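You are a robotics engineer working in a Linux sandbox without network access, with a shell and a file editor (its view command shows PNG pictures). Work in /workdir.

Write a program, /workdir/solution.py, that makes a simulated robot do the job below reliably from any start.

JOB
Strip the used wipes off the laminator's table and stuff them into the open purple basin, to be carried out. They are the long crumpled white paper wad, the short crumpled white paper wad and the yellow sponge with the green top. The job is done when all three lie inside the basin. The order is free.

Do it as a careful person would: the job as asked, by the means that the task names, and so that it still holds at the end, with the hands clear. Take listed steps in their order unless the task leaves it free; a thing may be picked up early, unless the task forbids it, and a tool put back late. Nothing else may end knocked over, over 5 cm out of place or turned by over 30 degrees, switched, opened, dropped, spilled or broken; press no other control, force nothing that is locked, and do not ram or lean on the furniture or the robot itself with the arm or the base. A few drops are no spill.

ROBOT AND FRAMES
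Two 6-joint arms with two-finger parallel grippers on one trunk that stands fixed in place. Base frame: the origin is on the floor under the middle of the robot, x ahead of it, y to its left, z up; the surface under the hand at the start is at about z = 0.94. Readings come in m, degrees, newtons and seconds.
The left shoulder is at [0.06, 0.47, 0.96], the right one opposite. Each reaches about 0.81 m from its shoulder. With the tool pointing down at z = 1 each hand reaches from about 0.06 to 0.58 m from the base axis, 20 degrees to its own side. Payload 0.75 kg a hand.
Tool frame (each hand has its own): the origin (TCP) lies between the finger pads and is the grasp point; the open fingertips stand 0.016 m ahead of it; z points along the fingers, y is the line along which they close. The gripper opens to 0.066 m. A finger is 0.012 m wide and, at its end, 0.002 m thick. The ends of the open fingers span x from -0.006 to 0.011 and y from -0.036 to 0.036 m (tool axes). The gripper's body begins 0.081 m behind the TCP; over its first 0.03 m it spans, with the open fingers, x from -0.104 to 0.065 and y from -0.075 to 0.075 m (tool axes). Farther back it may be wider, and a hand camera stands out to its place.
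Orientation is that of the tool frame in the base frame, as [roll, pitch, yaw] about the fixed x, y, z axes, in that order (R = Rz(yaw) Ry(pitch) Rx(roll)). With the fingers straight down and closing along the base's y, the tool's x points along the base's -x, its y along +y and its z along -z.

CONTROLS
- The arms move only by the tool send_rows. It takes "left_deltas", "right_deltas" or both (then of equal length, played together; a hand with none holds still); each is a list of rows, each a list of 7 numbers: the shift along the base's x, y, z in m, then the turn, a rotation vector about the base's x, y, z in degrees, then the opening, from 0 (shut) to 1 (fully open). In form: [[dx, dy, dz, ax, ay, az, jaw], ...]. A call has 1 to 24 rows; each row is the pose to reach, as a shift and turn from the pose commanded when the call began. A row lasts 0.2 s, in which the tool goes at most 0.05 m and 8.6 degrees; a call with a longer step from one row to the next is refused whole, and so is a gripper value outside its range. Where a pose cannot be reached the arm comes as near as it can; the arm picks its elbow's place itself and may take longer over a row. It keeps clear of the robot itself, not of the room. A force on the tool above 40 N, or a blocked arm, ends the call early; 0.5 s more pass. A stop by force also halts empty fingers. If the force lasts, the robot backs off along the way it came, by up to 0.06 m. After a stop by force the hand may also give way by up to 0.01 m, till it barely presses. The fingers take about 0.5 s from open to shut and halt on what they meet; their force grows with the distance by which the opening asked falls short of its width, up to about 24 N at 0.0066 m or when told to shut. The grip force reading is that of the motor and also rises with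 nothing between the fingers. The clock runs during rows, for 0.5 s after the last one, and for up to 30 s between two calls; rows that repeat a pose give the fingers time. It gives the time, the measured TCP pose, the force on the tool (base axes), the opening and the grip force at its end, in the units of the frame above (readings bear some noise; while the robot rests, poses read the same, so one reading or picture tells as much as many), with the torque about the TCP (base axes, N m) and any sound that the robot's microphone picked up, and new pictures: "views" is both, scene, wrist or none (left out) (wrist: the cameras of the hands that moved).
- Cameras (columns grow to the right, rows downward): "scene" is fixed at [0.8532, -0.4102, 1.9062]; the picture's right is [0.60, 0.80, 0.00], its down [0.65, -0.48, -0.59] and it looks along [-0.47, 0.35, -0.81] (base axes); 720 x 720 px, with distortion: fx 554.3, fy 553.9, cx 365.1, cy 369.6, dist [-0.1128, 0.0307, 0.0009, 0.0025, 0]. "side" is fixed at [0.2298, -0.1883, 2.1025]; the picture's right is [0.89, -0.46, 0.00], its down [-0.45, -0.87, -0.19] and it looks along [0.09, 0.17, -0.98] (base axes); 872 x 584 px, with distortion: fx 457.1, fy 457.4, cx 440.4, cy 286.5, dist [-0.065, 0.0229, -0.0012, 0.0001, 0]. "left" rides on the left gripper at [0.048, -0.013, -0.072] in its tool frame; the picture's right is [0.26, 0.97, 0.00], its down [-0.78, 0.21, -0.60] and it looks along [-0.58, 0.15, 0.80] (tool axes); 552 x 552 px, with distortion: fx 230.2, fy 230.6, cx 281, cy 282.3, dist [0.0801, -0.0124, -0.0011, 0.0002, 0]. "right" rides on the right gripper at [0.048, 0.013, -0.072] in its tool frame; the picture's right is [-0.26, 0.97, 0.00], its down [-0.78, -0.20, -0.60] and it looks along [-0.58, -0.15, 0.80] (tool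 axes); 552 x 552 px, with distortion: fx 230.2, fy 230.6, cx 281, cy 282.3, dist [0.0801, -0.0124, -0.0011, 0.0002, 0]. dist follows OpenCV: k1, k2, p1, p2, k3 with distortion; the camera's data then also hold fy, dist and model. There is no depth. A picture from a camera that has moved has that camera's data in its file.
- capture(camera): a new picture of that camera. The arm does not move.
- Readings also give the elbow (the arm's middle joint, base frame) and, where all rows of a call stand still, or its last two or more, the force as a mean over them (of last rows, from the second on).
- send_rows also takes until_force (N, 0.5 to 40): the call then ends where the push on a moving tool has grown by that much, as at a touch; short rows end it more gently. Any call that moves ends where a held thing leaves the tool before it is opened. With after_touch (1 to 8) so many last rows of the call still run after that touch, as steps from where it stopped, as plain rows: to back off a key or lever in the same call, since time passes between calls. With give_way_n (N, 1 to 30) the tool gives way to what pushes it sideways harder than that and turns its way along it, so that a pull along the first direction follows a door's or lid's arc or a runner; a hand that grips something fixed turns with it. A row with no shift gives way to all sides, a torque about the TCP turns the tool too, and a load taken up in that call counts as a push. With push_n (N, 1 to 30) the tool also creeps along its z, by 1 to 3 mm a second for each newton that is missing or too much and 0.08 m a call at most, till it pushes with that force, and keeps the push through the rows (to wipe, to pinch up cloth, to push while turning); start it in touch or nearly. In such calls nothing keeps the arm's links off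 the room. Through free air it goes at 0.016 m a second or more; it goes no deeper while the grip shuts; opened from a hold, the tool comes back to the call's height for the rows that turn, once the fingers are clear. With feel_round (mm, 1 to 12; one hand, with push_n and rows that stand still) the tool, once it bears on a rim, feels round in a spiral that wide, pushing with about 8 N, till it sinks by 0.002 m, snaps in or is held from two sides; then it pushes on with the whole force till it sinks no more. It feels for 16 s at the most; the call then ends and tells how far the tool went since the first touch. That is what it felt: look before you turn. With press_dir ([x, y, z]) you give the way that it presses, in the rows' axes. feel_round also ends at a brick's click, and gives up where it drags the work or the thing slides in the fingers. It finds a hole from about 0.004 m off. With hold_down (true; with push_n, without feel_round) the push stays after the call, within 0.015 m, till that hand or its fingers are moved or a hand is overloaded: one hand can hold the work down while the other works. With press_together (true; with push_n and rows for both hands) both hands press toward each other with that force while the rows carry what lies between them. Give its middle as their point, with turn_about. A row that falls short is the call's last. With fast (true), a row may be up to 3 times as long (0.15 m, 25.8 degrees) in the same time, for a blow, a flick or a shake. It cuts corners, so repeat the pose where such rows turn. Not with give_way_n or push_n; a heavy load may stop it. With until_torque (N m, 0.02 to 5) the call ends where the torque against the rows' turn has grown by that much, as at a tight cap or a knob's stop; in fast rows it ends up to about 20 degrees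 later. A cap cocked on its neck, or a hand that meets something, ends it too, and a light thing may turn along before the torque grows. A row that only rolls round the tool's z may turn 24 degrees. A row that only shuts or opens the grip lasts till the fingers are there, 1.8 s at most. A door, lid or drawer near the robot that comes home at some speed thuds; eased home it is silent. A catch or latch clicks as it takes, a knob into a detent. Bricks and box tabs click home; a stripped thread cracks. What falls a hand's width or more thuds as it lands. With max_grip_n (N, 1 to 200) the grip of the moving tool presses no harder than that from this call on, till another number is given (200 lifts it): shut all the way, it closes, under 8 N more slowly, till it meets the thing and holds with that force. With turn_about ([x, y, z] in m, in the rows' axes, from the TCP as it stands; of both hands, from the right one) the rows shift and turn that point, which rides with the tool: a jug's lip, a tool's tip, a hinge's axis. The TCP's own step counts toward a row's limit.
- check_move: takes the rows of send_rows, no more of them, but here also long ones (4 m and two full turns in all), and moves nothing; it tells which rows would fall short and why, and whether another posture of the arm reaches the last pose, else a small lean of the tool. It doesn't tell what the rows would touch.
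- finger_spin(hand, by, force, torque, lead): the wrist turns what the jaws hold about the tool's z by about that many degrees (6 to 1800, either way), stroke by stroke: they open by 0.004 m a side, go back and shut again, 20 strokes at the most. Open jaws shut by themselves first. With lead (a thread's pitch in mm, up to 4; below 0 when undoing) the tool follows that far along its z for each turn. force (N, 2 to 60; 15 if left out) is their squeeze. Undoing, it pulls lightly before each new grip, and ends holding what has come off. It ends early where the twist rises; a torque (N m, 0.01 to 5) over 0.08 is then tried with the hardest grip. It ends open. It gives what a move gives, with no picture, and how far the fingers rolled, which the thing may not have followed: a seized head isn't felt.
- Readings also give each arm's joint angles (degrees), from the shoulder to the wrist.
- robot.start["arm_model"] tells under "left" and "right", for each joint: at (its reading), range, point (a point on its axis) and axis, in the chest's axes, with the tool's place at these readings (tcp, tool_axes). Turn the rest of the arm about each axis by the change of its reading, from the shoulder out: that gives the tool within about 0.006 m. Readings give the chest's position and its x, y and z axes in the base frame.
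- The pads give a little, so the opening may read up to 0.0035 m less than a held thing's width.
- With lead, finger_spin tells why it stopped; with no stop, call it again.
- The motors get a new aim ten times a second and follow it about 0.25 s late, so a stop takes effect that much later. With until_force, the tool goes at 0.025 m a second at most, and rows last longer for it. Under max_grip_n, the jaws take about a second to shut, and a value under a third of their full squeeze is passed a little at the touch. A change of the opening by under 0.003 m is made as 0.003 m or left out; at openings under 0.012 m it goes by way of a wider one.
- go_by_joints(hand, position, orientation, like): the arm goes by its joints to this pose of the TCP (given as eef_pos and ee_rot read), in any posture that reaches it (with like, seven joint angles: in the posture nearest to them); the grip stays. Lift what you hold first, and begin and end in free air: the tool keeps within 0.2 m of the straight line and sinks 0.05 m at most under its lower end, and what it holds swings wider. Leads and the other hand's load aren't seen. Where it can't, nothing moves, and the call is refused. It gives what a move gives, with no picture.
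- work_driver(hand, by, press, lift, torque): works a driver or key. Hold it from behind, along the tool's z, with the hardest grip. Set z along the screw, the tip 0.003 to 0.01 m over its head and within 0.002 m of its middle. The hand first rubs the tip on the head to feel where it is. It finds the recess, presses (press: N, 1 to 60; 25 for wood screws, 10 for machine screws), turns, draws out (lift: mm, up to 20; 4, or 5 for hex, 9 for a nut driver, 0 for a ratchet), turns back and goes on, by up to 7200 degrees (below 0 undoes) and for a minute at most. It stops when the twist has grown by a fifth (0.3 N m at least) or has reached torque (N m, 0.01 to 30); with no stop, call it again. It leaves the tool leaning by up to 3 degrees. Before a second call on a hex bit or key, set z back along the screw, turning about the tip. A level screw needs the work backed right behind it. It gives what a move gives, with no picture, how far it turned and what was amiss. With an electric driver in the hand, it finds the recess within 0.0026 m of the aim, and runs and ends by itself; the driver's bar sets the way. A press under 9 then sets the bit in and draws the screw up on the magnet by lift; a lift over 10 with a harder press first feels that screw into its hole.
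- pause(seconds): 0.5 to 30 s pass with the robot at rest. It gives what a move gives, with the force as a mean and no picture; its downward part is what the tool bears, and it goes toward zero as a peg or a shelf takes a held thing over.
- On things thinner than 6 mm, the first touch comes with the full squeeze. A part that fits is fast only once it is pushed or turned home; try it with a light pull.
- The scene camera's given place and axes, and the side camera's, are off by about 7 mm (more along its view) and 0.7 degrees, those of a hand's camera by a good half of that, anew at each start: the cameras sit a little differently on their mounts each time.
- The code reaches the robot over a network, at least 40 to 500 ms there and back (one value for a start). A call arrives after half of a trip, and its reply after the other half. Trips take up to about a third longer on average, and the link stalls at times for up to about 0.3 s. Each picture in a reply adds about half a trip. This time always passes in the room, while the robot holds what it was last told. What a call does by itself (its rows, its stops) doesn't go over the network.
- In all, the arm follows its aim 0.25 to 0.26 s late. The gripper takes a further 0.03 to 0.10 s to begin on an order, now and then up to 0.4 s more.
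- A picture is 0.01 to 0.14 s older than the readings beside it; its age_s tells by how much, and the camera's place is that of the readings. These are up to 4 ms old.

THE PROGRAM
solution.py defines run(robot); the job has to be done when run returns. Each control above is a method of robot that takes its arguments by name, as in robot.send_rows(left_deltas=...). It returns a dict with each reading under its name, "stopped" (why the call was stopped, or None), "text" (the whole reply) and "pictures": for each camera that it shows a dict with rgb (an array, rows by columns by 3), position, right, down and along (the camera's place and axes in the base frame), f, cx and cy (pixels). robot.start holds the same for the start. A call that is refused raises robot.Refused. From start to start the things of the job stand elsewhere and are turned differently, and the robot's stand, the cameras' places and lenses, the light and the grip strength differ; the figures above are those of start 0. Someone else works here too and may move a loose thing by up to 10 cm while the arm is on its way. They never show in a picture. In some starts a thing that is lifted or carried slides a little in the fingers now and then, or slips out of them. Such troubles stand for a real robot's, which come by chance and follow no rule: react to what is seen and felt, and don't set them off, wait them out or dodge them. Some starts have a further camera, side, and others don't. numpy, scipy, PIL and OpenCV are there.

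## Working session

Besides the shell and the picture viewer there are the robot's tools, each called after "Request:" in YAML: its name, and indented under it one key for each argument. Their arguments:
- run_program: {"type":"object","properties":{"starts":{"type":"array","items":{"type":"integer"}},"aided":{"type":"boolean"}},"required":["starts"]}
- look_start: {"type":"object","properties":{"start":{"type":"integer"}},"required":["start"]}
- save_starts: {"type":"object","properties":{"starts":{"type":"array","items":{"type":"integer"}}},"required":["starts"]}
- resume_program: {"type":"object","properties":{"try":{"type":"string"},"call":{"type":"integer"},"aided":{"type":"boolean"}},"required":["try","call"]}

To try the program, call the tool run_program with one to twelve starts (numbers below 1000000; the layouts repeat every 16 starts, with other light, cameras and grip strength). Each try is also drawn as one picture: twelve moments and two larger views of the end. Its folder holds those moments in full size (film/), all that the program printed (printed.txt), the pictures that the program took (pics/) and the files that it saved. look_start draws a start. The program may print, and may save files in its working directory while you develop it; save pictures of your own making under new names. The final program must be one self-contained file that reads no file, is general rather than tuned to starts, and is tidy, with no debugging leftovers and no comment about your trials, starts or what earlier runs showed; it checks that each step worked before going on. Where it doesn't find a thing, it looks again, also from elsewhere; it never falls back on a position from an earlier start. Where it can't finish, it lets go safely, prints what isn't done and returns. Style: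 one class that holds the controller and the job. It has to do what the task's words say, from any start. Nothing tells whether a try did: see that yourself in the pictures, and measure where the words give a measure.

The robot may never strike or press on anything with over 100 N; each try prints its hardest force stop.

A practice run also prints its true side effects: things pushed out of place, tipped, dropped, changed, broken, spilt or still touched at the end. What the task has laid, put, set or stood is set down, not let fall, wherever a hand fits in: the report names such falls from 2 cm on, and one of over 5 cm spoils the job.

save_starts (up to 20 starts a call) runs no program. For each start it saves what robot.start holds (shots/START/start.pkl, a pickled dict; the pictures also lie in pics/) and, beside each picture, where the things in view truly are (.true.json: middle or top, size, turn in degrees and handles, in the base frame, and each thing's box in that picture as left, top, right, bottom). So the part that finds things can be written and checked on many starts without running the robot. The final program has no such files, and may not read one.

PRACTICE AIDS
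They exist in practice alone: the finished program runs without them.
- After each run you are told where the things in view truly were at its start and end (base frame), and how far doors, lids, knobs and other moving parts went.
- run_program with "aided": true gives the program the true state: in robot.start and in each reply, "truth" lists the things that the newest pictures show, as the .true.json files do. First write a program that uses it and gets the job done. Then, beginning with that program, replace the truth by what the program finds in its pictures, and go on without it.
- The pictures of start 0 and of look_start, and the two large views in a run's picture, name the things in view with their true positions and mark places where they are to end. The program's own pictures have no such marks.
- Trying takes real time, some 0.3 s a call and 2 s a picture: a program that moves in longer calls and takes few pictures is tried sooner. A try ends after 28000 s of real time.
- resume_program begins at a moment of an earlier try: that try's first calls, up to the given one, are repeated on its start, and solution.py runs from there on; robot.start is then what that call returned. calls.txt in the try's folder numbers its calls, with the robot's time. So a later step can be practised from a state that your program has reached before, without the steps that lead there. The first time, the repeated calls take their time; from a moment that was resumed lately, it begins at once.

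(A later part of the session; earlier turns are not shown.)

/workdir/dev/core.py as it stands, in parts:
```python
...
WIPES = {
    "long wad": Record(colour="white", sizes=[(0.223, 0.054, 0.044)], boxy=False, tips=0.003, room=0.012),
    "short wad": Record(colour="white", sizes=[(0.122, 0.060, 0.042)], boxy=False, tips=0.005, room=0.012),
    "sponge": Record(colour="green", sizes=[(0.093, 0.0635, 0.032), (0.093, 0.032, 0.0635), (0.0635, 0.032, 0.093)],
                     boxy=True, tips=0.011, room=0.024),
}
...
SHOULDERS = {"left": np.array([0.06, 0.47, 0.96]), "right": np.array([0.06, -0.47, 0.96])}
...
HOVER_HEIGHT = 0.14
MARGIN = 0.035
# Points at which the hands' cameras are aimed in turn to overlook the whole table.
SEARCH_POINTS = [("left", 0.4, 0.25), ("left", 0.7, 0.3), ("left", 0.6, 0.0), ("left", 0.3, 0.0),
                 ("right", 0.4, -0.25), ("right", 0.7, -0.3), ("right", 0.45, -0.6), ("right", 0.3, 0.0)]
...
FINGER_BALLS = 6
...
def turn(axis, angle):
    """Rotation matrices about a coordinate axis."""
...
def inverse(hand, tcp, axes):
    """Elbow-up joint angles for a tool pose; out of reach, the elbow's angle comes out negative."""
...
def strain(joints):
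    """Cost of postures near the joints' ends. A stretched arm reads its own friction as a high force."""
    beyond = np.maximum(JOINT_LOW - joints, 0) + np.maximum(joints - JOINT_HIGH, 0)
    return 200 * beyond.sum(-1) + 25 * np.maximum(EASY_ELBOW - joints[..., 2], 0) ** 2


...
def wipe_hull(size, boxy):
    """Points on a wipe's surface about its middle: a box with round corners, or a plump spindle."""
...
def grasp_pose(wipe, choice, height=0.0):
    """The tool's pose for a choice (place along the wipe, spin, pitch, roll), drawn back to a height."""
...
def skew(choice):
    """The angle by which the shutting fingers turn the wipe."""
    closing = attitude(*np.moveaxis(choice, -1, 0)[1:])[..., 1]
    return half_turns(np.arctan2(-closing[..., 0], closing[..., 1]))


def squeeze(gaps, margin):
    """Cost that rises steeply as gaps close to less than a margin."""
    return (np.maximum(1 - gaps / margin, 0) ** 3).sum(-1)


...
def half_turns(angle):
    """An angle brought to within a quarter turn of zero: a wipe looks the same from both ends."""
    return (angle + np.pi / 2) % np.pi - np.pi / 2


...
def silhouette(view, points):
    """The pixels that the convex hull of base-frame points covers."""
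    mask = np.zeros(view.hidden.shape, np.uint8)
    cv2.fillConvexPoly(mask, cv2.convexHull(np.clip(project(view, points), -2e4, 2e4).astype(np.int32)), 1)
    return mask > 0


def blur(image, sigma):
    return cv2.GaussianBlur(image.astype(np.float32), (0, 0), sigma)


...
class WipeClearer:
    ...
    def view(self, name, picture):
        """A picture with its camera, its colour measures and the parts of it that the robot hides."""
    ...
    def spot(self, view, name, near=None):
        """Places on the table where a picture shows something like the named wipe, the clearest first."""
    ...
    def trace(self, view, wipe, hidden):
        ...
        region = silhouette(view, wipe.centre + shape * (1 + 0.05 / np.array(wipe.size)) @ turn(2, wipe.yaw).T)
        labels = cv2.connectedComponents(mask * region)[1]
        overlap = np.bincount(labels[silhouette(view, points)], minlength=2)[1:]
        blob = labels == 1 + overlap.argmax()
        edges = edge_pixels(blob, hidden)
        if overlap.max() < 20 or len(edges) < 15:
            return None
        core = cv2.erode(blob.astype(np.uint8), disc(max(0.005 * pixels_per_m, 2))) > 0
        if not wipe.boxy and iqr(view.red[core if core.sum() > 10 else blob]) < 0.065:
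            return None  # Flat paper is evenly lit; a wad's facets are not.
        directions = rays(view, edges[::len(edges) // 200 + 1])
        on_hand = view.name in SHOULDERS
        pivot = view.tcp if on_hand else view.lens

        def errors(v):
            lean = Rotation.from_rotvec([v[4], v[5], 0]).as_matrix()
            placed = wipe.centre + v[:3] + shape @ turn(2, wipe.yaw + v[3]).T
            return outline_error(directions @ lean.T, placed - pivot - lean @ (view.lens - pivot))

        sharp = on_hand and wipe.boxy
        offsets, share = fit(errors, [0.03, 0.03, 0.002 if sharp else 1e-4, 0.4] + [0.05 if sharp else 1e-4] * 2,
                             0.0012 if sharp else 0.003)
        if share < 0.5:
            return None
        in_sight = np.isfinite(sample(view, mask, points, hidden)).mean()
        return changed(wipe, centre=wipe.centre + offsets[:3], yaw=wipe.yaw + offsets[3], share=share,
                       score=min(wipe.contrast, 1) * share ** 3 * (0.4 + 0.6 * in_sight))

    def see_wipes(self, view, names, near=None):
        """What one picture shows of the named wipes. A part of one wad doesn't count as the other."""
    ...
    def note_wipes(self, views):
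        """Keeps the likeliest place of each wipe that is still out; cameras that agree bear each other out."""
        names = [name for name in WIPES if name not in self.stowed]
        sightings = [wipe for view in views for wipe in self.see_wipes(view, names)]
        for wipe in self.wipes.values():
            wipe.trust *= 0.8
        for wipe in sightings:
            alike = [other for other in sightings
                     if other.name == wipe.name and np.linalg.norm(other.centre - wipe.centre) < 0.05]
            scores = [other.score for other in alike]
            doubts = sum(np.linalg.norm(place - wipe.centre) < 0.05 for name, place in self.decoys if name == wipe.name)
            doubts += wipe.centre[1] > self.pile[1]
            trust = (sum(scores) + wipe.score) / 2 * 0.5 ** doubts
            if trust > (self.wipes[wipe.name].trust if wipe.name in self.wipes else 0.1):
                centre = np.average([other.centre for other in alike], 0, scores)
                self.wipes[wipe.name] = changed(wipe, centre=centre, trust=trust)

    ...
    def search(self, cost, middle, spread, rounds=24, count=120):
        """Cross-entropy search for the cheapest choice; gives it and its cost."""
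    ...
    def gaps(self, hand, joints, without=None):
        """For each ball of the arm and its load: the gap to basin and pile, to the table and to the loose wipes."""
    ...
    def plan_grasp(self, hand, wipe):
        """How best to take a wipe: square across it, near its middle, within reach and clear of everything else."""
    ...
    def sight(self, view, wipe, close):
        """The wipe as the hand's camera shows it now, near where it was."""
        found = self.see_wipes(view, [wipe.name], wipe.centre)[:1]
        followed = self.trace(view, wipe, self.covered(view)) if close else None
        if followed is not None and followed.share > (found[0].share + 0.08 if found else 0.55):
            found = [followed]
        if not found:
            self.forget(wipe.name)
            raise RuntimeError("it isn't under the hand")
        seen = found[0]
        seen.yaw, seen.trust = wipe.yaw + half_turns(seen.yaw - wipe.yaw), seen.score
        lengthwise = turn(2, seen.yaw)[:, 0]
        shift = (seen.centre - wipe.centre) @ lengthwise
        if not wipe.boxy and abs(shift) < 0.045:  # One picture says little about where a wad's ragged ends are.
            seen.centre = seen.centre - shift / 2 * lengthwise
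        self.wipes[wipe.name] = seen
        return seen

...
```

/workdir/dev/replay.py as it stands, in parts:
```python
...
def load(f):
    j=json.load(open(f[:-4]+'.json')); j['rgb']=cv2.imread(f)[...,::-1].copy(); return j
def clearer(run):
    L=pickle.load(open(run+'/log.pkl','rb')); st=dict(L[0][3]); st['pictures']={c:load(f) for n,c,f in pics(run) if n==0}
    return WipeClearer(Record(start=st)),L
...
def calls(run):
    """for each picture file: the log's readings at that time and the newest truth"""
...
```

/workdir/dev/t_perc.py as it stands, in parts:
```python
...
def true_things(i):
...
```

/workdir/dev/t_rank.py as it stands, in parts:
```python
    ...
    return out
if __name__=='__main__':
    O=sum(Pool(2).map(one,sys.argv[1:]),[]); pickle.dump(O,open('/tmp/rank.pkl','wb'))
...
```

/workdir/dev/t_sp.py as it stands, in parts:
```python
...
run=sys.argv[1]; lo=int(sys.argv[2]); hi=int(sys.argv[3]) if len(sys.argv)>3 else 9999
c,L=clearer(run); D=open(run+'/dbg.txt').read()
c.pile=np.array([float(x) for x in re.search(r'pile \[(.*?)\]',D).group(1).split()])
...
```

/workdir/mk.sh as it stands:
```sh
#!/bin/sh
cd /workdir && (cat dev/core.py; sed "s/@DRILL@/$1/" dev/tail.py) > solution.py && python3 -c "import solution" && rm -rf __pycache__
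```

View /tmp/m.png

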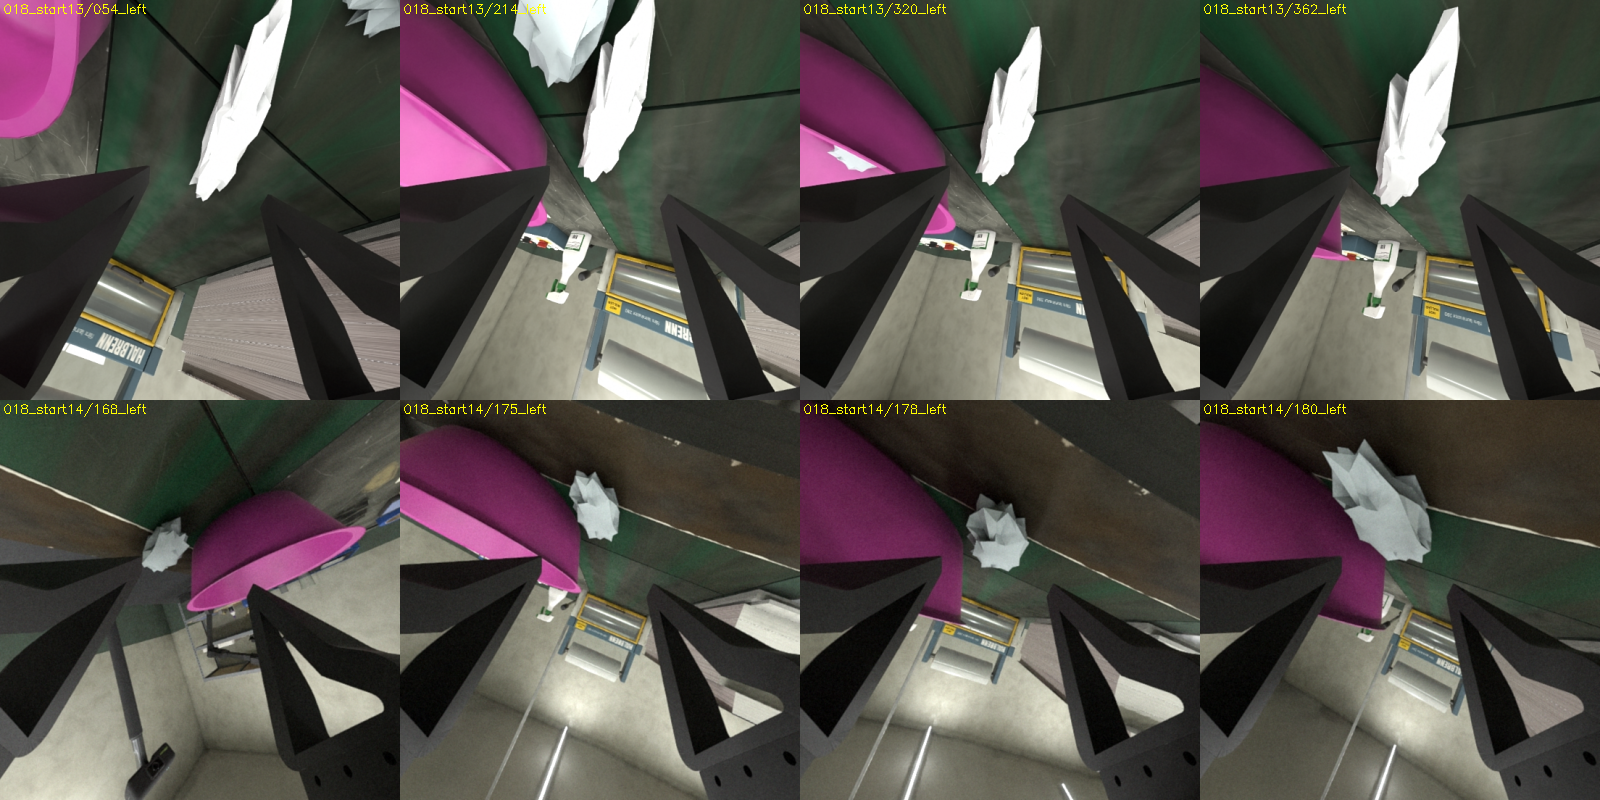

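```bash
cd /workdir && cat dev/t_false.py | head -30; cat > dev/t_shade2.py <<'EOF'
"""shading of the true wads and of false ones, with the share of clipped pixels"""
import sys; sys.path.insert(0,'dev'); sys.path.insert(0,'.')
from replay import *
import core,re
from multiprocessing import Pool
last={}
def i2(a):
    last['a']=a; return 1
core.iqr=i2
class W(WipeClearer):
    def trace(s,v,w,h):
        r=super().trace(v,w,h)
        if r is not None and not r.boxy: r.shades=last['a']
        return r
def one(run):
    cv2.setNumThreads(1); out=[]
    c,L=clearer(run); c.__class__=W; t=open(run+'/dbg.txt').read()
    c.pile[1]=float(re.search(r'pile \[\S+ +(\S+?) *\]',t)[1]); C=calls(run); known={}
    for x in C[::2]:
        c.reply=x.reply; v=c.view(x.cam,load(x.file))
        T=[np.array(q['centre']) for q in x.truth if 'wad' in q['name']]
        for w in c.see_wipes(v,['long wad','short wad']):
            if w.score<.15: continue
            a=w.shades; true=any(np.linalg.norm(w.centre[:2]-q[:2])<.1 for q in T)
            lit=a[a<np.log(254)]
            out.append((true,x.cam in SHOULDERS,np.subtract(*np.percentile(a,[75,25])),1-len(lit)/len(a),w.score,w.centre[0],w.centre[1],x.file))
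    return out
if __name__=='__main__':
    O=sum(Pool(2).map(one,sys.argv[1:]),[]); pickle.dump(O,open('/tmp/shade.pkl','wb'))
    for true in(1,0):
        for hand in(1,0):
            X=np.array([o[2:7] for o in O if o[0]==true and o[1]==hand]); flat=X[:,0]<.065
            print('true' if true else 'false','hand' if hand else 'fixed',len(X),'flat',flat.sum(),'of which clipped>.25',(flat&(X[:,1]>.25)).sum(),'>.1',(flat&(X[:,1]>.1)).sum(),'iqr',np.percentile(X[:,0],[0,2,10,50,90]),'clipped',np.percentile(X[:,1],[50,90,100]))
EOF
time python3 dev/t_shade2.py runs/018_* runs/014_* runs/015_* runs/010_* runs/009_*
```

```text
import sys; sys.path.insert(0,'dev')
from replay import *
ims=[]
for a in sys.argv[1:]:
    i,cn=a.split(':'); s=pickle.load(open(f'shots/{i}/start.pkl','rb')); w=WipeClearer(Record(start=s))
    v=w.view(cn,s['pictures'][cn]); w.basin=w.see_basin(v).foot; p=w.see_pile([v]); w.pile=np.array([.38,.4 if p is None else p])
    im=s['pictures'][cn]['rgb'][...,::-1].copy(); im[v.hidden]=im[v.hidden]*.7+[60,0,0]
    for f in w.see_wipes(v,list(WIPES)):
        if f.score<.2: continue
        P=project(v,f.centre+wipe_hull(f.size,f.boxy)@turn(2,f.yaw).T); cv2.polylines(im,[cv2.convexHull(P.astype(np.int32))],True,(0,0,255),1)
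        cv2.putText(im,f'{f.name[:2]} {f.contrast:.2f} {f.share:.2f}',tuple(int(x) for x in P.min(0)),0,.55,(0,255,255),1)
    cv2.putText(im,a,(5,20),0,.7,(255,255,0),2); ims.append(im)
montage(ims,size=600,cols=3)
true hand 223 flat 8 of which clipped>.25 8 >.1 8 iqr [0.004 0.021 0.096 0.169 0.261] clipped [0.    0.207 0.831]
true fixed 308 flat 0 of which clipped>.25 0 >.1 0 iqr [0.072 0.095 0.106 0.147 0.267] clipped [0.   0.   0.57]
false hand 119 flat 44 of which clipped>.25 24 >.1 26 iqr [0.012 0.017 0.04  0.075 0.36 ] clipped [0.    0.602 0.943]
false fixed 196 flat 80 of which clipped>.25 7 >.1 7 iqr [0.003 0.003 0.017 0.093 0.449] clipped [0.    0.    0.944]
real	3m22.040s
user	6m15.386s
sys	0m2.807s
```

```bash
cd /workdir && python3 - <<'EOF'
p='dev/core.py'; s=open(p).read()
def rep(a,b):
    global s
    assert s.count(a)==1,(s.count(a),a)
    s=s.replace(a,b)
rep('''        if not wipe.boxy and iqr(view.red[core if core.sum() > 10 else blob]) < 0.065:
            return None  # Flat paper is evenly lit; a wad's facets are not.
''','''        shades = view.red[core if core.sum() > 10 else blob]
        plain = not wipe.boxy and iqr(shades) < 0.065
        if plain and np.percentile(shades, 75) < GLARE:
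            return None  # Flat paper is evenly lit; a wad looks so only where it is overexposed.
''')
rep('''yaw=wipe.yaw + offsets[3], share=share,
''','''yaw=wipe.yaw + offsets[3], share=share, plain=plain,
''')
rep('''            doubts += wipe.centre[1] > self.pile[1]
''','''            doubts += 2 * wipe.plain + (wipe.centre[1] > self.pile[1])
''')
rep('''MARGIN = 0.035
''','''MARGIN = 0.035
GLARE = np.log(246)
''')
rep('''        lengthwise = turn(2, seen.yaw)[:, 0]
        shift = (seen.centre - wipe.centre) @ lengthwise
        if not wipe.boxy and abs(shift) < 0.045:  # One picture says little about where a wad's ragged ends are.
            seen.centre = seen.centre - shift / 2 * lengthwise
''','''        # One picture says little about where a wad's ragged ends are, and the less the flatter the view.
        ray, shift = seen.centre - view.lens, seen.centre - wipe.centre
        weight = min(2 * ray[2] ** 2 / (ray @ ray), 1)
        if not wipe.boxy and abs(shift @ turn(2, seen.yaw)[:, 0]) < 0.045 / weight:
            seen.yaw = wipe.yaw + weight * (seen.yaw - wipe.yaw)
            lengthwise = turn(2, seen.yaw)[:, 0]
            seen.centre = seen.centre - (1 - weight / 2) * (shift @ lengthwise) * lengthwise
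''')
open(p,'w').write(s)
EOF
cat > dev/t_elev.py <<'EOF'
"""raw sighting errors of the wads against the steepness of the view"""
import sys; sys.path.insert(0,'dev')
from replay import *
import re
from multiprocessing import Pool
def one(run):
    cv2.setNumThreads(1); out=[]
    c,L=clearer(run); t=open(run+'/dbg.txt').read(); C={x.n:x for x in calls(run)}; c.pile[1]=float(re.search(r'pile \[\S+ +(\S+?) *\]',t)[1])
    c.arms['left'].lens_shift=np.array([float(x) for x in re.search(r'lens left \[(.*?)\]',t)[1].split()])/1000
    for m in re.finditer(r'\[\s*(\d+) +[\d.]+\] sight (\w+ wad)',t):
        x=C[max(k for k in C if k<=int(m[1]) and C[k].cam in SHOULDERS)]; c.reply=x.reply
        T=[q for q in x.truth if 'wad' in q['name'] and (max(q['size'])>.18)==(m[2]=='long wad')]
        if not T or x.cam!='left': continue
        T=T[0]; v=c.view('left',load(x.file)); F=c.spot(v,m[2],np.array(T['centre']))
        if not F: out.append((m[2],np.nan,0,0,0,x.file)); continue
        r=F[0].centre-v.lens; h=r[:2]/np.linalg.norm(r[:2]); e=(F[0].centre-T['centre'])[:2]
        out.append((m[2],2*r[2]**2/(r@r),e@h*1000,(h[0]*e[1]-h[1]*e[0])*1000,np.degrees(half_turns(F[0].yaw-np.radians(T['yaw']))),x.file))
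    return out
if __name__=='__main__':
    O=sum(Pool(2).map(one,sys.argv[1:]),[])
    print('none',[o[-1] for o in O if np.isnan(o[1])])
    for n in('long wad','short wad'):
        X=np.array([o[1:5] for o in O if o[0]==n])
        for a,b in((0,.3),(.3,.5),(.5,.7),(.7,1),(1,3)):
            Y=X[(X[:,0]>=a)&(X[:,0]<b)]
            if len(Y): print(n,a,b,len(Y),'|err| along, across, yaw: median',np.median(abs(Y[:,1:]),0).round(),'max',abs(Y[:,1:]).max(0).round())
EOF
time python3 dev/t_elev.py runs/018_* runs/014_* runs/015_* runs/010_* runs/009_* runs/011_*
```

```text
none []
long wad 0 0.3 1 |err| along, across, yaw: median [9. 5. 4.] max [9. 5. 4.]
long wad 0.3 0.5 4 |err| along, across, yaw: median [2. 3. 2.] max [11. 10.  6.]
long wad 0.5 0.7 12 |err| along, across, yaw: median [4. 3. 1.] max [15.  8.  5.]
long wad 0.7 1 59 |err| along, across, yaw: median [6. 3. 3.] max [15. 11.  9.]
long wad 1 3 66 |err| along, across, yaw: median [4. 3. 2.] max [43. 13.  8.]
short wad 0 0.3 6 |err| along, across, yaw: median [55.  2. 24.] max [60.  9. 42.]
short wad 0.3 0.5 14 |err| along, across, yaw: median [50.  3.  4.] max [63. 15. 16.]
short wad 0.5 0.7 13 |err| along, across, yaw: median [17. 11.  4.] max [31. 17. 10.]
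short wad 0.7 1 13 |err| along, across, yaw: median [4. 2. 2.] max [18. 22.  9.]
short wad 1 3 97 |err| along, across, yaw: median [5. 4. 2.] max [20. 21.  8.]
real	0m14.642s
user	0m27.365s
sys	0m0.548s
```

```bash
cd /workdir && python3 dev/t_44443.py | grep -E "^[0-9]|->" | paste - - | cut -c1-60; ./mk.sh "noside drop shift" && echo built
```

```text
009	  -> [0.689 0.448 0.962] 3.0 0.8246753246753247 4.345389
013	  -> [0.692 0.451 0.962] 4.0 0.7692307692307693 4.424651
016	  -> [0.697 0.454 0.962] 6.0 0.6728395061728395 4.424651
029	  -> [0.69  0.448 0.962] 4.0 0.825 4.402886 1.2096956
033	  -> [0.693 0.451 0.962] 4.0 0.7552447552447552 4.419663
035	  -> [0.697 0.453 0.962] 6.0 0.6809815950920245 4.419663
171	  -> [0.689 0.447 0.962] 4.0 0.8333333333333334 4.379420
175	  -> [0.692 0.451 0.962] 4.0 0.7482517482517482 4.405473
177	  -> [0.696 0.454 0.962] 6.0 0.691358024691358 4.4054737
built
```

Request:
run_program:
  starts: [14,13]
  aided: true

```text
start 14: the program ran to its end; ended at 568 s after 304 calls; force stops 0; side effects: basin was pushed out of place; picture: runs/019_start14/film.png
truly, at the start (base frame, m): crumpled paper wad middle [0.406, 0.288, 0.961], turned 179.0 degrees; purple plastic basin middle [0.489, 0.032, 1.003], turned 169.0 degrees; crumpled paper wad middle [0.728, 0.347, 0.962], turned 154.0 degrees; sponge middle [0.437, -0.306, 0.956]; paper slip middle [0.409, 0.638, 0.94], its own corners [[0.404, 0.658, 0.94], [0.404, 0.618, 0.94], [0.415, 0.618, 0.94], [0.415, 0.658, 0.94]], 100% lying open; emergency stop middle [0.432, 0.799, 0.969], slid to 0.0 (shut 0.0, open 0.007); black foam pad middle [0.675, -0.49, 0.951]
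truly, at the end (base frame, m): crumpled paper wad middle [0.455, 0.139, 0.961], turned -110.0 degrees; purple plastic basin middle [0.501, -0.035, 1.003], turned 173.0 degrees; crumpled paper wad middle [0.483, 0.007, 0.964], turned -146.0 degrees; sponge middle [0.512, -0.215, 0.956]; paper slip middle [0.409, 0.638, 0.94], its own corners [[0.404, 0.658, 0.94], [0.404, 0.618, 0.94], [0.415, 0.618, 0.94], [0.415, 0.658, 0.94]], 100% lying open; emergency stop middle [0.432, 0.799, 0.969], slid to 0.0 (shut 0.0, open 0.007); black foam pad middle [0.675, -0.49, 0.951]
truly, parts that move: emergency stop slides from 0 (shut) to 7 (open) mm: 0 at the start, 0 to 0 on the way, 0 at the end; conveyor belt slides from -3 (shut) to 3 (open) mm: -0 at the start, -0 to -0 on the way, -0 at the end
Moving the long wad broke off: it slipped out of the fingers
Moving the short wad broke off: it slipped out of the fingers
Moving the short wad broke off: it slipped out of the fingers
Moving the sponge broke off: it slipped out of the fingers
Moving the sponge broke off: it slipped out of the fingers
Moving the short wad broke off: it slipped out of the fingers
Moving the short wad broke off: the fingers shut on nothing
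Moving the sponge broke off: the hand can't get at it
Moving the sponge broke off: the hand can't get at it
Moving the short wad broke off: it slipped out of the fingers
Moving the short wad broke off: the fingers shut on nothing
Moving the sponge broke off: it doesn't stay in place
Moving the sponge broke off: the fingers shut on nothing
Not done, not seen in the basin: short wad, sponge

start 13: the program ran to its end; ended at 590 s after 366 calls; force stops 0; side effects: none; picture: runs/019_start13/film.png
truly, at the start (base frame, m): crumpled paper wad middle [0.411, 0.307, 0.961], turned 148.0 degrees; purple plastic basin middle [0.535, -0.003, 1.003], turned -90.0 degrees; crumpled paper wad middle [0.635, 0.367, 0.962], turned -109.0 degrees; sponge middle [0.446, -0.28, 0.956]; paper slip middle [0.409, 0.638, 0.94], its own corners [[0.404, 0.658, 0.94], [0.404, 0.618, 0.94], [0.415, 0.618, 0.94], [0.415, 0.658, 0.94]], 100% lying open; emergency stop middle [0.432, 0.799, 0.969], slid to 0.0 (shut 0.0, open 0.007); black foam pad middle [0.675, -0.49, 0.951]
truly, at the end (base frame, m): crumpled paper wad middle [0.575, -0.017, 0.965], turned 142.0 degrees; purple plastic basin middle [0.535, -0.004, 1.003], turned -90.0 degrees; crumpled paper wad middle [0.518, -0.055, 0.975], turned 162.0 degrees; sponge middle [0.514, 0.065, 0.971]; black foam pad middle [0.675, -0.49, 0.951]
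truly, parts that move: emergency stop slides from 0 (shut) to 7 (open) mm: 0 at the start, 0 to 0 on the way, 0 at the end; conveyor belt slides from -3 (shut) to 3 (open) mm: 0 at the start, 0 to 0 on the way, 0 at the end
Moving the long wad broke off: it slipped out of the fingers
Moving the long wad broke off: it doesn't stay in place
Moving the short wad broke off: it slipped out of the fingers
Moving the short wad broke off: it slipped out of the fingers
Moving the sponge broke off: it slipped out of the fingers
Moving the sponge broke off: it slipped out of the fingers
Moving the long wad broke off: it doesn't stay in place
Moving the long wad broke off: it slipped out of the fingers
All three wipes lie in the basin.
```

```bash
cd /workdir && cp dev/core.py solution.py; grep -E "DRILL drop|=====|PRINT|sight|grasp|jaws 0|before jaws|after jaws|BASIN" runs/019_start14/dbg.txt | sed -E 's/model .* basin/basin/; s/np.float64//; s/([0-9]\.[0-9]{3})[0-9]+/\1/g' | cut -c1-150 | awk '/DRILL drop sponge/{c++} c>=2' | head -60; echo; grep -E "PRINT|sight long|DRILL" runs/019_start13/dbg.txt | cut -c1-130 | sed -n 5,24p
```

```text
[130 228.6] DRILL drop sponge from [ 0.474 -0.229  1.106] to {'centre': [0.499, -0.152, 0.956], 'n': 130, 'yaw': (-93.856)} basin [0.489, 0.032, 1.003
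[130 228.6] PRINT Moving the sponge broke off: it slipped out of the fingers
[131 228.6] before jaws sponge true [0.499, -0.152, 0.956] yaw -93.856 tilt None None in tool [  0  37 166] basin [0.489, 0.032] 169.0
[133 231.2] after jaws sponge true [0.499, -0.152, 0.956] yaw -93.856 tilt None None in tool [  0  37 167] basin [0.489, 0.032] 169.0
[135 234.8] ===== short wad
[142 254.4] sight short wad [0.505 0.224 0.961] 59 c1.20 sh1.00 h0.042 err [-9  6  0] 6 in tool [-21 -15 191]
[144 257.6] sight short wad [0.506 0.229 0.961] 59 c1.26 sh1.00 h0.042 err [-8 11  0] 6 in tool [-18   2 131]
[146 259.9] sight short wad [0.508 0.23  0.961] 60 c1.07 sh0.98 h0.042 err [-6 12  0] 7 in tool [-18   4 112]
[146 259.9] grasp left 25 [158.  28.  29.]
[148 264.2] before jaws short wad true [0.514, 0.218, 0.961] yaw -127.0 tilt 0 [0.94, 0.982] in tool [-23  14  32] basin [0.489, 0.032] 169.0
[149 268.0] jaws 0 0.029 13.2
[150 268.0] after jaws short wad true [0.51, 0.218, 0.959] yaw -124.0 tilt 14 [0.927, 0.991] in tool [-25   9  34] basin [0.489, 0.032] 169.0
[152 272.4] PRINT Moving the short wad broke off: it slipped out of the fingers
[153 272.4] before jaws short wad true [0.514, 0.214, 0.961] yaw -115.0 tilt 0 [0.94, 0.982] in tool [-26  17  61] basin [0.489, 0.032] 169.0
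[155 274.5] after jaws short wad true [0.514, 0.214, 0.961] yaw -115.0 tilt 0 [0.94, 0.982] in tool [-26  18  61] basin [0.489, 0.032] 169.0
[157 281.1] jaws 0 0.0 2.8
[160 288.3] ===== short wad
[164 297.4] sight short wad [0.506 0.217 0.961] 70 c1.24 sh1.00 h0.042 err [-8  3  0] 5 in tool [-19  -9 201]
[166 300.7] sight short wad [0.508 0.222 0.961] 71 c1.16 sh1.00 h0.042 err [-6  8  0] 6 in tool [-16   4 138]
[168 303.1] sight short wad [0.509 0.224 0.961] 72 c1.06 sh1.00 h0.042 err [-5 10  0] 7 in tool [-15   7 115]
[168 303.1] grasp left 27 [149.  31.  28.]
[170 307.4] before jaws short wad true [0.514, 0.214, 0.961] yaw -115.0 tilt 0 [0.94, 0.982] in tool [-23  17  32] basin [0.489, 0.032] 169.0
[171 312.3] jaws 0 0.0 23.6
[172 312.3] after jaws short wad true [0.485, 0.197, 0.961] yaw -134.0 tilt 0 [0.94, 0.982] in tool [-51   3  43] basin [0.487, 0.024] 170.0
[172 312.3] PRINT Moving the short wad broke off: the fingers shut on nothing
[173 312.3] before jaws short wad true [0.485, 0.197, 0.961] yaw -134.0 tilt 0 [0.94, 0.982] in tool [-51   3  43] basin [0.487, 0.024] 170.0
[175 314.8] after jaws short wad true [0.485, 0.196, 0.961] yaw -135.0 tilt 0 [0.94, 0.982] in tool [-51   3  44] basin [0.487, 0.024] 170.0
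[177 321.5] jaws 0 0.0 5.7
[180 328.6] ===== sponge
[184 336.5] sight sponge [0.414 0.121 0.972] 89 c0.48 sh0.98 h0.063 err [-85 277  16] 2 in tool [  18 -118  229]
[184 336.5] PRINT Moving the sponge broke off: the hand can't get at it
[185 336.5] before jaws sponge true [0.499, -0.156, 0.956] yaw -93.179 tilt None None in tool [ -26 -390  320] basin [0.487, 0.024] 170.0
[187 341.6] after jaws sponge true [0.499, -0.156, 0.956] yaw -93.179 tilt None None in tool [ -28 -391  320] basin [0.487, 0.024] 170.0
[189 346.0] ===== sponge
[190 346.0] PRINT Moving the sponge broke off: the hand can't get at it
[191 346.0] before jaws sponge true [0.499, -0.156, 0.956] yaw -93.179 tilt None None in tool [-151 -118  315] basin [0.487, 0.024] 170.0
[193 351.6] after jaws sponge true [0.499, -0.156, 0.956] yaw -93.179 tilt None None in tool [-148 -118  316] basin [0.487, 0.024] 170.0
[195 353.9] ===== short wad
[199 363.2] sight short wad [0.472 0.208 0.961] 50 c1.33 sh1.00 h0.042 err [-13  12   0] 5 in tool [-16 -24 202]
[202 367.1] sight short wad [0.477 0.212 0.961] 51 c1.31 sh1.00 h0.042 err [-8 16  0] 6 in tool [ -8   1 193]
[204 370.4] sight short wad [0.48  0.212 0.961] 52 c1.27 sh1.00 h0.042 err [-5 16  0] 7 in tool [ -8   2 125]
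[206 372.8] sight short wad [0.483 0.211 0.961] 53 c1.04 sh1.00 h0.042 err [-2 15  0] 8 in tool [-7  0 97]
[206 372.8] grasp left 14 [174.  36.  18.]
[208 377.0] before jaws short wad true [0.48, 0.195, 0.961] yaw -134.0 tilt 0 [0.94, 0.982] in tool [-23   7  23] basin [0.487, 0.024] 170.0
[209 380.3] jaws 0 0.036 14.3
[210 380.3] after jaws short wad true [0.472, 0.186, 0.964] yaw -129.0 tilt 8 [0.934, 0.994] in tool [-34   5  29] basin [0.488, 0.012] 171.0
[212 384.7] PRINT Moving the short wad broke off: it slipped out of the fingers
[213 384.7] before jaws short wad true [0.466, 0.182, 0.961] yaw -130.0 tilt 0 [0.94, 0.982] in tool [-39   1  68] basin [0.488, 0.011] 172.0
[215 386.8] after jaws short wad true [0.466, 0.182, 0.961] yaw -130.0 tilt 0 [0.94, 0.982] in tool [-39   1  67] basin [0.488, 0.011] 172.0
[217 393.4] jaws 0 0.0 2.6
[220 400.4] ===== short wad
[224 408.4] sight short wad [0.459 0.189 0.961] 57 c1.47 sh0.98 h0.042 err [-7  7  0] 7 in tool [  6 -19 171]
[226 411.6] sight short wad [0.459 0.194 0.961] 57 c1.48 sh0.98 h0.042 err [-7 12  0] 7 in tool [ -5  -8 114]
[228 414.0] sight short wad [0.46  0.195 0.961] 57 c1.18 sh0.98 h0.042 err [-6 13  0] 7 in tool [-7 -6 81]
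[228 414.0] grasp left 14 [216.  32. -11.]
[230 417.8] before jaws short wad true [0.458, 0.18, 0.961] yaw -129.0 tilt 0 [0.94, 0.982] in tool [-23  -8  22] basin [0.488, 0.011] 172.0
[231 421.4] jaws 0 0.0 19.6
[232 421.4] after jaws short wad true [0.455, 0.139, 0.961] yaw -110.0 tilt 0 [0.94, 0.982] in tool [-59 -10  42] basin [0.501, -0.035] 173.0
[232 421.4] PRINT Moving the short wad broke off: the fingers shut on nothing
[233 421.4] before jaws short wad true [0.455, 0.139, 0.961] yaw -110.0 tilt 0 [0.94, 0.982] in tool [-59 -10  42] basin [0.501, -0.035] 173.0

[ 15  21.4] sight long wad [0.635 0.372 0.962] 68 c0.93 sh0.98 h0.044 err [0 5 0] -3 in tool [-17   0  82]
[ 25  38.7] DRILL drop long wad from [0.562 0.241 1.158] to {'centre': [0.609, 0.172, 0.962], 'yaw': -166.0, 'tilt': 130, 'n': 25}
[ 25  38.7] PRINT Moving the long wad broke off: it slipped out of the fingers
[ 34  52.0] sight long wad [0.654 0.186 0.962] 14 c0.86 sh0.77 h0.044 err [45 14  0] 0 in tool [ 10   8 170]
[ 37  55.3] sight long wad [0.599 0.166 0.962] 12 c0.62 sh0.82 h0.044 err [-10  -6   0] -2 in tool [ 79  -8 153]
[ 40  58.4] sight long wad [0.648 0.183 0.962] 14 c0.92 sh0.79 h0.044 err [39 11  0] 0 in tool [  7   7 177]
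[ 43  61.2] sight long wad [0.598 0.166 0.962] 12 c0.72 sh0.84 h0.044 err [-11  -6   0] -2 in tool [ 75  -9 151]
[ 43  61.2] PRINT Moving the long wad broke off: it doesn't stay in place
[ 49  67.2] DRILL shift [56 54  0]
[ 69  97.7] DRILL drop short wad from [0.431 0.241 1.141] to {'centre': [0.469, 0.219, 0.961], 'yaw': 178.0, 'tilt': 0, 'n': 69} b
[ 69  97.7] PRINT Moving the short wad broke off: it slipped out of the fingers
[ 92 128.7] DRILL drop short wad from [0.443 0.226 1.094] to {'centre': [0.467, 0.233, 0.961], 'yaw': 179.0, 'tilt': 0, 'n': 92} b
[ 92 128.7] PRINT Moving the short wad broke off: it slipped out of the fingers
[102 145.1] DRILL shift [-21  47   0]
[122 174.8] DRILL drop sponge from [ 0.445 -0.169  1.167] to {'centre': [0.429, -0.299, 0.956], 'n': 122, 'yaw': np.float64(109.65
[122 174.8] PRINT Moving the sponge broke off: it slipped out of the fingers
[145 206.8] DRILL drop sponge from [ 0.455 -0.283  1.095] to {'centre': [0.486, -0.243, 0.956], 'n': 145, 'yaw': np.float64(-101.6
[145 206.8] PRINT Moving the sponge broke off: it slipped out of the fingers
[172 257.0] sight long wad [0.653 0.186 0.962] 14 c0.88 sh0.77 h0.044 err [44 14  0] -0 in tool [  9  11 168]
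[175 260.0] sight long wad [0.599 0.166 0.962] 12 c0.68 sh0.86 h0.044 err [-10  -6   0] -2 in tool [ 75 -10 149]
```

```bash
cd /workdir && cat > dev/t_flare.py <<'EOF'
import sys; sys.path.insert(0,'dev')
from replay import *
s=pickle.load(open('shots/14/start.pkl','rb')); w=WipeClearer(Record(start=s)); w.basin=np.array([.489,.032,.94]); w.pile[1]=.5
def mk(n,c,y,k=0): z=WIPES[n].sizes[k]; return Record(name=n,boxy=WIPES[n].boxy,size=z,centre=np.array([*c,.94+z[2]/2]),yaw=np.radians(y))
cases=[mk('short wad',(.514,.218),53),mk('short wad',(.48,.195),46),mk('short wad',(.394,.204),17),mk('sponge',(.499,-.152),86),mk('sponge',(.415,-.153),137,1),mk('long wad',(.563,.207),14),mk('long wad',(.563,.207),80),mk('short wad',(.49,.2),0)]
def show(tag,h,x,c):
    q=inverse(h,*grasp_pose(x,c[None],np.linspace(0,.14,6))); g=w.gaps(h,q); t,a=grasp_pose(x,c)
    print('  ',tag,h,'along',round(c[0]*1000),np.degrees(c[1:]).round(),'skew',np.degrees(skew(c)).round(),'gap',round(g.walls.min()*1000),'ball',g.walls.min(0).argmin(),'strain %.1f'%strain(q).max(),'centre in tool',((x.centre-t)@a*1000).round())
if __name__=='__main__':
  for x in cases:
    print(x.name,x.centre[:2],'r %.3f'%np.linalg.norm((x.centre-w.basin)[:2]))
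    h='left' if x.centre[1]>0 else 'right'; c,p=w.plan_grasp(h,x); show('now %.1f'%p,h,x,c)
    def cost(C):
        q=inverse(h,*grasp_pose(x,C[:,None],np.linspace(0,.14,6))); g=w.gaps(h,q)
        return -100*np.minimum(g.walls.min((1,2)),.03)+strain(q).max(-1)+squeeze(g.table[...,FINGER_BALLS:],.02).max(-1)+(C[:,0]/.012)**4+(C[:,3]/.4)**4+(skew(C)/.3)**4+(C[:,2]/1.0)**6
    c,p=min((w.search(cost,[0,sp,pi,0],[.01,.2,.3,.2],40) for sp in(0,np.pi) for pi in(-.6,.6)),key=lambda r:r[1]); show('alt     ',h,x,c)
EOF
python3 dev/t_flare.py
```

```text
short wad [0.514 0.218] r 0.188
   now 1.9 left along 11 [172.  30.  22.] skew 3.0 gap 17 ball 16 strain 0.4 centre in tool [-10.  -1.  15.]
   alt      left along 6 [178.  37.  21.] skew 11.0 gap 20 ball 16 strain 0.1 centre in tool [-5. -1. 12.]
short wad [0.48  0.195] r 0.163
   now 3.6 left along 19 [175.  38.  23.] skew 10.0 gap 16 ball 16 strain 0.4 centre in tool [-15.  -3.  20.]
   alt      left along 5 [178.  37.  21.] skew 11.0 gap 7 ball 16 strain 0.0 centre in tool [-4. -1. 11.]
short wad [0.394 0.204] r 0.196
   now 2.0 left along -16 [-4. 48. -6.] skew -8.0 gap 19 ball 6 strain 0.0 centre in tool [-11.   2.  16.]
   alt      left along -6 [ -4.  49. -12.] skew -13.0 gap 20 ball 6 strain 0.0 centre in tool [-4.  1. 10.]
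sponge [ 0.499 -0.152] r 0.184
   now 0.5 right along -4 [-0. 44.  0.] skew -0.0 gap 26 ball 16 strain 0.0 centre in tool [-3.  0. 22.]
   alt      right along -4 [-10.  45.   9.] skew -4.0 gap 30 ball 16 strain 0.0 centre in tool [-3.  0. 24.]
sponge [ 0.415 -0.153] r 0.199
   now 4.3 right along -7 [ -1.  39. -10.] skew -7.0 gap 10 ball 8 strain 1.5 centre in tool [-6.  1. 18.]
   alt      right along -6 [ -3.  48. -16.] skew -15.0 gap 30 ball 8 strain 0.0 centre in tool [-4.  1. 19.]
long wad [0.563 0.207] r 0.190
   now 4.1 left along 52 [  5.   4. -29.] skew 3.0 gap 16 ball 8 strain 0.6 centre in tool [51.  2.  0.]
   alt      left along -5 [-5. 19. -7.] skew -7.0 gap -20 ball 10 strain 0.0 centre in tool [-5.  1.  3.]
long wad [0.563 0.207] r 0.190
   now 0.9 left along 35 [178.  37.  11.] skew 4.0 gap 23 ball 16 strain 0.1 centre in tool [-28.  -3.  23.]
   alt      left along 6 [ -5. -38. -12.] skew 2.0 gap 13 ball 17 strain 0.0 centre in tool [ 5.  0. -1.]
short wad [0.49 0.2 ] r 0.168
   now 13.7 left along -22 [-14.  46. -27.] skew -34.0 gap 12 ball 4 strain 0.0 centre in tool [-15.  12.  19.]
   alt      left along 1 [184. -11.   8.] skew 2.0 gap -17 ball 11 strain 0.0 centre in tool [-1. -0.  2.]
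```

```bash
cd /workdir && awk -F'[][]' '$2+0>=133' runs/019_start14/dbg.txt | grep -E "=====|PRINT|wipes|basin (left|right)|sight sponge|grasp right|jaws sponge" | sed -E 's/model .* basin/basin/; s/([0-9]\.[0-9]{3})[0-9]+/\1/g' | cut -c1-175 | awk 'NR<=6 || /sponge/' | tail -42
```

```text
[161 288.3] wipes sponge [0.452 0.236] 0 t0.51 err [-47 388  16] -86; short wad [0.516 0.199] 68 t0.75 err [  2 -15   0] 3; pile [0.381 0.49 ]
[180 328.6] ===== sponge
[181 328.6] wipes sponge [0.452 0.236] 0 t0.41 err [-47 392  16] -86; short wad [0.487 0.182] 46 t0.43 err [  2 -14   0] 1; pile [0.381 0.49 ]
[184 336.5] sight sponge [0.414 0.121 0.972] 89 c0.48 sh0.98 h0.063 err [-85 277  16] 2 in tool [  18 -118  229]
[184 336.5] PRINT Moving the sponge broke off: the hand can't get at it
[185 336.5] before jaws sponge true [0.499, -0.156, 0.956] yaw -93.179 tilt None None in tool [ -26 -390  320] basin [0.487, 0.024] 170.0
[187 341.6] after jaws sponge true [0.499, -0.156, 0.956] yaw -93.179 tilt None None in tool [ -28 -391  320] basin [0.487, 0.024] 170.0
[189 346.0] ===== sponge
[190 346.0] wipes sponge [0.414 0.121] 89 t0.31 err [-85 277  16] 2; short wad [0.487 0.182] 46 t0.45 err [  2 -14   0] 1; pile [0.381 0.49 ]
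[190 346.0] PRINT Moving the sponge broke off: the hand can't get at it
[191 346.0] before jaws sponge true [0.499, -0.156, 0.956] yaw -93.179 tilt None None in tool [-151 -118  315] basin [0.487, 0.024] 170.0
[193 351.6] after jaws sponge true [0.499, -0.156, 0.956] yaw -93.179 tilt None None in tool [-148 -118  316] basin [0.487, 0.024] 170.0
[196 353.9] wipes sponge [0.414 0.121] 89 t0.25 err [-85 277  16] 2; short wad [0.487 0.182] 46 t0.43 err [  2 -14   0] 1; pile [0.381 0.49 ]
[221 400.4] wipes sponge [0.456 0.238] 5 t0.21 err [-45 406  16] -80; short wad [0.468 0.168] 52 t0.96 err [  2 -14   0] 2; pile [0.381 0.49 ]
[242 439.0] ===== sponge
[243 439.0] wipes sponge [0.453 0.235] -3 t0.24 err [-59 450  16] -81; short wad [0.457 0.126] 72 t0.85 err [  2 -13   0] 2; pile [0.381 0.49 ]
[246 446.1] wipes sponge [0.453 0.235] -3 t0.19 err [-59 450  16] -81; short wad [0.453 0.144] 72 t1.44 err [-2  5  0] 2; pile [0.381 0.49 ]
[249 452.1] wipes sponge [0.443 0.287] 178 t0.18 err [-69 502  15] -80; short wad [0.453 0.144] 72 t1.15 err [-2  5  0] 2; pile [0.381 0.49 ]
[252 459.1] wipes sponge [0.392 0.236] 1 t0.31 err [-120  451   35] -77; short wad [0.453 0.144] 72 t0.92 err [-2  5  0] 2; pile [0.381 0.49 ]
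[255 467.4] sight sponge [0.403 0.201 0.974] 3 c0.41 sh0.81 h0.063 err [-109  416   18] -74 in tool [ -2 -36 195]
[258 473.1] sight sponge [0.429 0.224 0.971] -3 c0.41 sh0.82 h0.063 err [-83 439  15] -81 in tool [-27  21 188]
[261 478.5] sight sponge [0.432 0.256 0.974] -4 c0.44 sh0.80 h0.063 err [-80 471  18] -82 in tool [ -4  32 154]
[264 484.1] sight sponge [0.413 0.231 0.974] 3 c0.45 sh0.84 h0.063 err [-99 446  18] -75 in tool [ 13 -28 155]
[264 484.1] PRINT Moving the sponge broke off: it doesn't stay in place
[265 484.1] before jaws sponge true [0.512, -0.215, 0.956] yaw -102.183 tilt None None in tool [-107 -465  216] basin [0.501, -0.035] 173.0
[267 488.8] after jaws sponge true [0.512, -0.215, 0.956] yaw -102.183 tilt None None in tool [-109 -465  215] basin [0.501, -0.035] 173.0
[269 492.9] ===== sponge
[270 492.9] wipes short wad [0.457 0.127] 72 t0.85 err [  2 -12   0] 2; sponge [0.454 0.37 ] 5 t0.17 err [-58 585  16] -73; pile [0.381 0.49 ]
[273 500.1] wipes short wad [0.454 0.143] 72 t1.38 err [-1  4  0] 2; sponge [0.454 0.37 ] 6 t0.18 err [-58 585  16] -72; pile [0.381 0.49 ]
[276 506.5] wipes short wad [0.454 0.143] 72 t1.10 err [-1  4  0] 2; sponge [0.428 0.331] -3 t0.30 err [-84 546  31] -81; pile [0.381 0.49 ]
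[279 513.6] sight sponge [0.435 0.282 0.971] 5 c0.44 sh0.74 h0.063 err [-77 497  15] -73 in tool [ -2 -48 197]
[282 519.1] sight sponge [0.419 0.233 0.974] 4 c0.46 sh0.81 h0.063 err [-93 448  18] -74 in tool [ 16 -46 147]
[285 524.7] sight sponge [0.431 0.253 0.974] -4 c0.44 sh0.79 h0.063 err [-81 468  18] -82 in tool [-17  17 159]
[287 529.9] sight sponge [0.421 0.251 0.975] -0 c0.46 sh0.84 h0.063 err [-91 466  19] -78 in tool [ 6 -2 97]
[289 534.5] sight sponge [0.424 0.247 0.973] -1 c0.44 sh0.79 h0.063 err [-88 462  17] -79 in tool [-6 -3 68]
[291 538.2] sight sponge [0.424 0.245 0.973] -1 c0.45 sh0.83 h0.063 err [-88 460  17] -79 in tool [-4 -1 65]
[293 542.9] before jaws sponge true [0.512, -0.215, 0.956] yaw -102.183 tilt None None in tool [ -86 -460   56] basin [0.501, -0.035] 173.0
[295 547.7] after jaws sponge true [0.512, -0.215, 0.956] yaw -102.183 tilt None None in tool [ -89 -461   50] basin [0.501, -0.035] 173.0
[295 547.7] PRINT Moving the sponge broke off: the fingers shut on nothing
[296 547.7] before jaws sponge true [0.512, -0.215, 0.956] yaw -102.183 tilt None None in tool [ -89 -461   50] basin [0.501, -0.035] 173.0
[298 550.1] after jaws sponge true [0.512, -0.215, 0.956] yaw -102.183 tilt None None in tool [ -89 -461   50] basin [0.501, -0.035] 173.0
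[304 568.3] PRINT Not done, not seen in the basin: short wad, sponge
```

```bash
cd /workdir && cat > dev/t_yel.py <<'EOF'
import sys; sys.path.insert(0,'dev'); sys.path.insert(0,'.')
from replay import *
import re
from t_perc import true_things,ids
from multiprocessing import Pool
def measure(c,v,pic,T,tag,near=None):
    out=[]; r,g,b=np.moveaxis(np.log(blur(pic['rgb'],.9)+6),-1,0); y=np.minimum(r,g)-b
    for w in c.spot(v,'sponge',near):
        if w.score<.12: continue
        m=silhouette(v,w.centre+wipe_hull(w.size,True)@turn(2,w.yaw).T)&~v.hidden
        out.append((T is not None and np.linalg.norm(w.centre[:2]-T[:2])<.05,v.name if v.name not in SHOULDERS else 'hand',w.score,v.yellow[m].mean(),np.percentile(y[m],95),np.median((r-b)[m]),np.median((g-r)[m]),tag))
    return out
def shot(i):
    cv2.setNumThreads(1); s=pickle.load(open(f'shots/{i}/start.pkl','rb')); c=WipeClearer(Record(start=s)); T=true_things(i); c.pile[1]=.5
    return sum((measure(c,c.view(n,s['pictures'][n]),s['pictures'][n],T['sponge'][0],f'{i}:{n}') for n in('scene','side')),[])
def one(run):
    cv2.setNumThreads(1); c,L=clearer(run); c.pile[1]=.5; out=[]
    for x in [x for x in calls(run) if x.cam in SHOULDERS][::2]:
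        c.reply=x.reply
        if x.reply[x.cam+'_opening']<.06: continue
        p=load(x.file); T=[np.array(q['centre']) for q in x.truth if q['name']=='sponge']
        out+=measure(c,c.view(x.cam,p),p,T[0] if T else None,x.file)
    return out
if __name__=='__main__':
    P=Pool(2); O=sum(P.map(shot,ids)+P.map(one,sys.argv[1:]),[]); pickle.dump(O,open('/tmp/yel.pkl','wb'))
    for true in(1,0):
        for cam in('scene','side','hand'):
            X=np.array([o[2:7] for o in O if o[0]==true and o[1]==cam])
            if len(X): print('true ' if true else 'false',cam,len(X),*[f'{n} {np.percentile(X[:,k],[0,5,50,95,100]).round(2)}' for k,n in enumerate(('score','share','y95','r-b','g-r'))],sep='\n    ')
EOF
time python3 dev/t_yel.py runs/019_* runs/015_* runs/014_*
```

```text
true 
    scene
    208
    score [0.18 0.22 0.36 0.68 0.79]
    share [0.   0.06 0.29 0.38 0.43]
    y95 [0.1  0.45 0.67 0.74 0.76]
    r-b [-0.14 -0.1  -0.02  0.06  0.2 ]
    g-r [-0.19  0.24  0.34  0.44  0.49]
true 
    side
    174
    score [0.24 0.36 0.66 0.8  0.83]
    share [0.   0.   0.07 0.16 0.22]
    y95 [-0.09  0.06  0.41  0.59  0.68]
    r-b [-0.22 -0.13 -0.08  0.02  0.1 ]
    g-r [0.36 0.4  0.47 0.52 0.57]
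true 
    hand
    78
    score [0.15 0.26 0.45 0.7  0.72]
    share [0.   0.   0.16 0.96 0.97]
    y95 [0.09 0.09 0.7  0.74 0.82]
    r-b [-0.1  -0.1  -0.02  0.8   0.85]
    g-r [-0.14 -0.13  0.38  0.46  0.46]
false
    scene
    12
    score [0.12 0.12 0.14 0.2  0.21]
    share [0. 0. 0. 0. 0.]
    y95 [-0.1  -0.05  0.07  0.12  0.13]
    r-b [-0.17 -0.16 -0.07  0.06  0.1 ]
    g-r [-0.04  0.13  0.31  0.46  0.49]
false
    side
    55
    score [0.12 0.12 0.18 0.28 0.38]
    share [0.   0.   0.   0.   0.05]
    y95 [-0.09 -0.06  0.06  0.21  0.34]
    r-b [-0.23 -0.19 -0.05  0.19  0.35]
    g-r [-0.87 -0.64  0.38  0.52  0.53]
false
    hand
    26
    score [0.12 0.12 0.18 0.28 0.48]
    share [0.   0.   0.   0.01 0.07]
    y95 [0.08 0.1  0.16 0.33 0.35]
    r-b [-0.19 -0.14  0.06  0.2   0.26]
    g-r [-0.18 -0.04  0.15  0.45  0.52]
real	1m38.185s
user	3m3.801s
sys	0m3.468s
```

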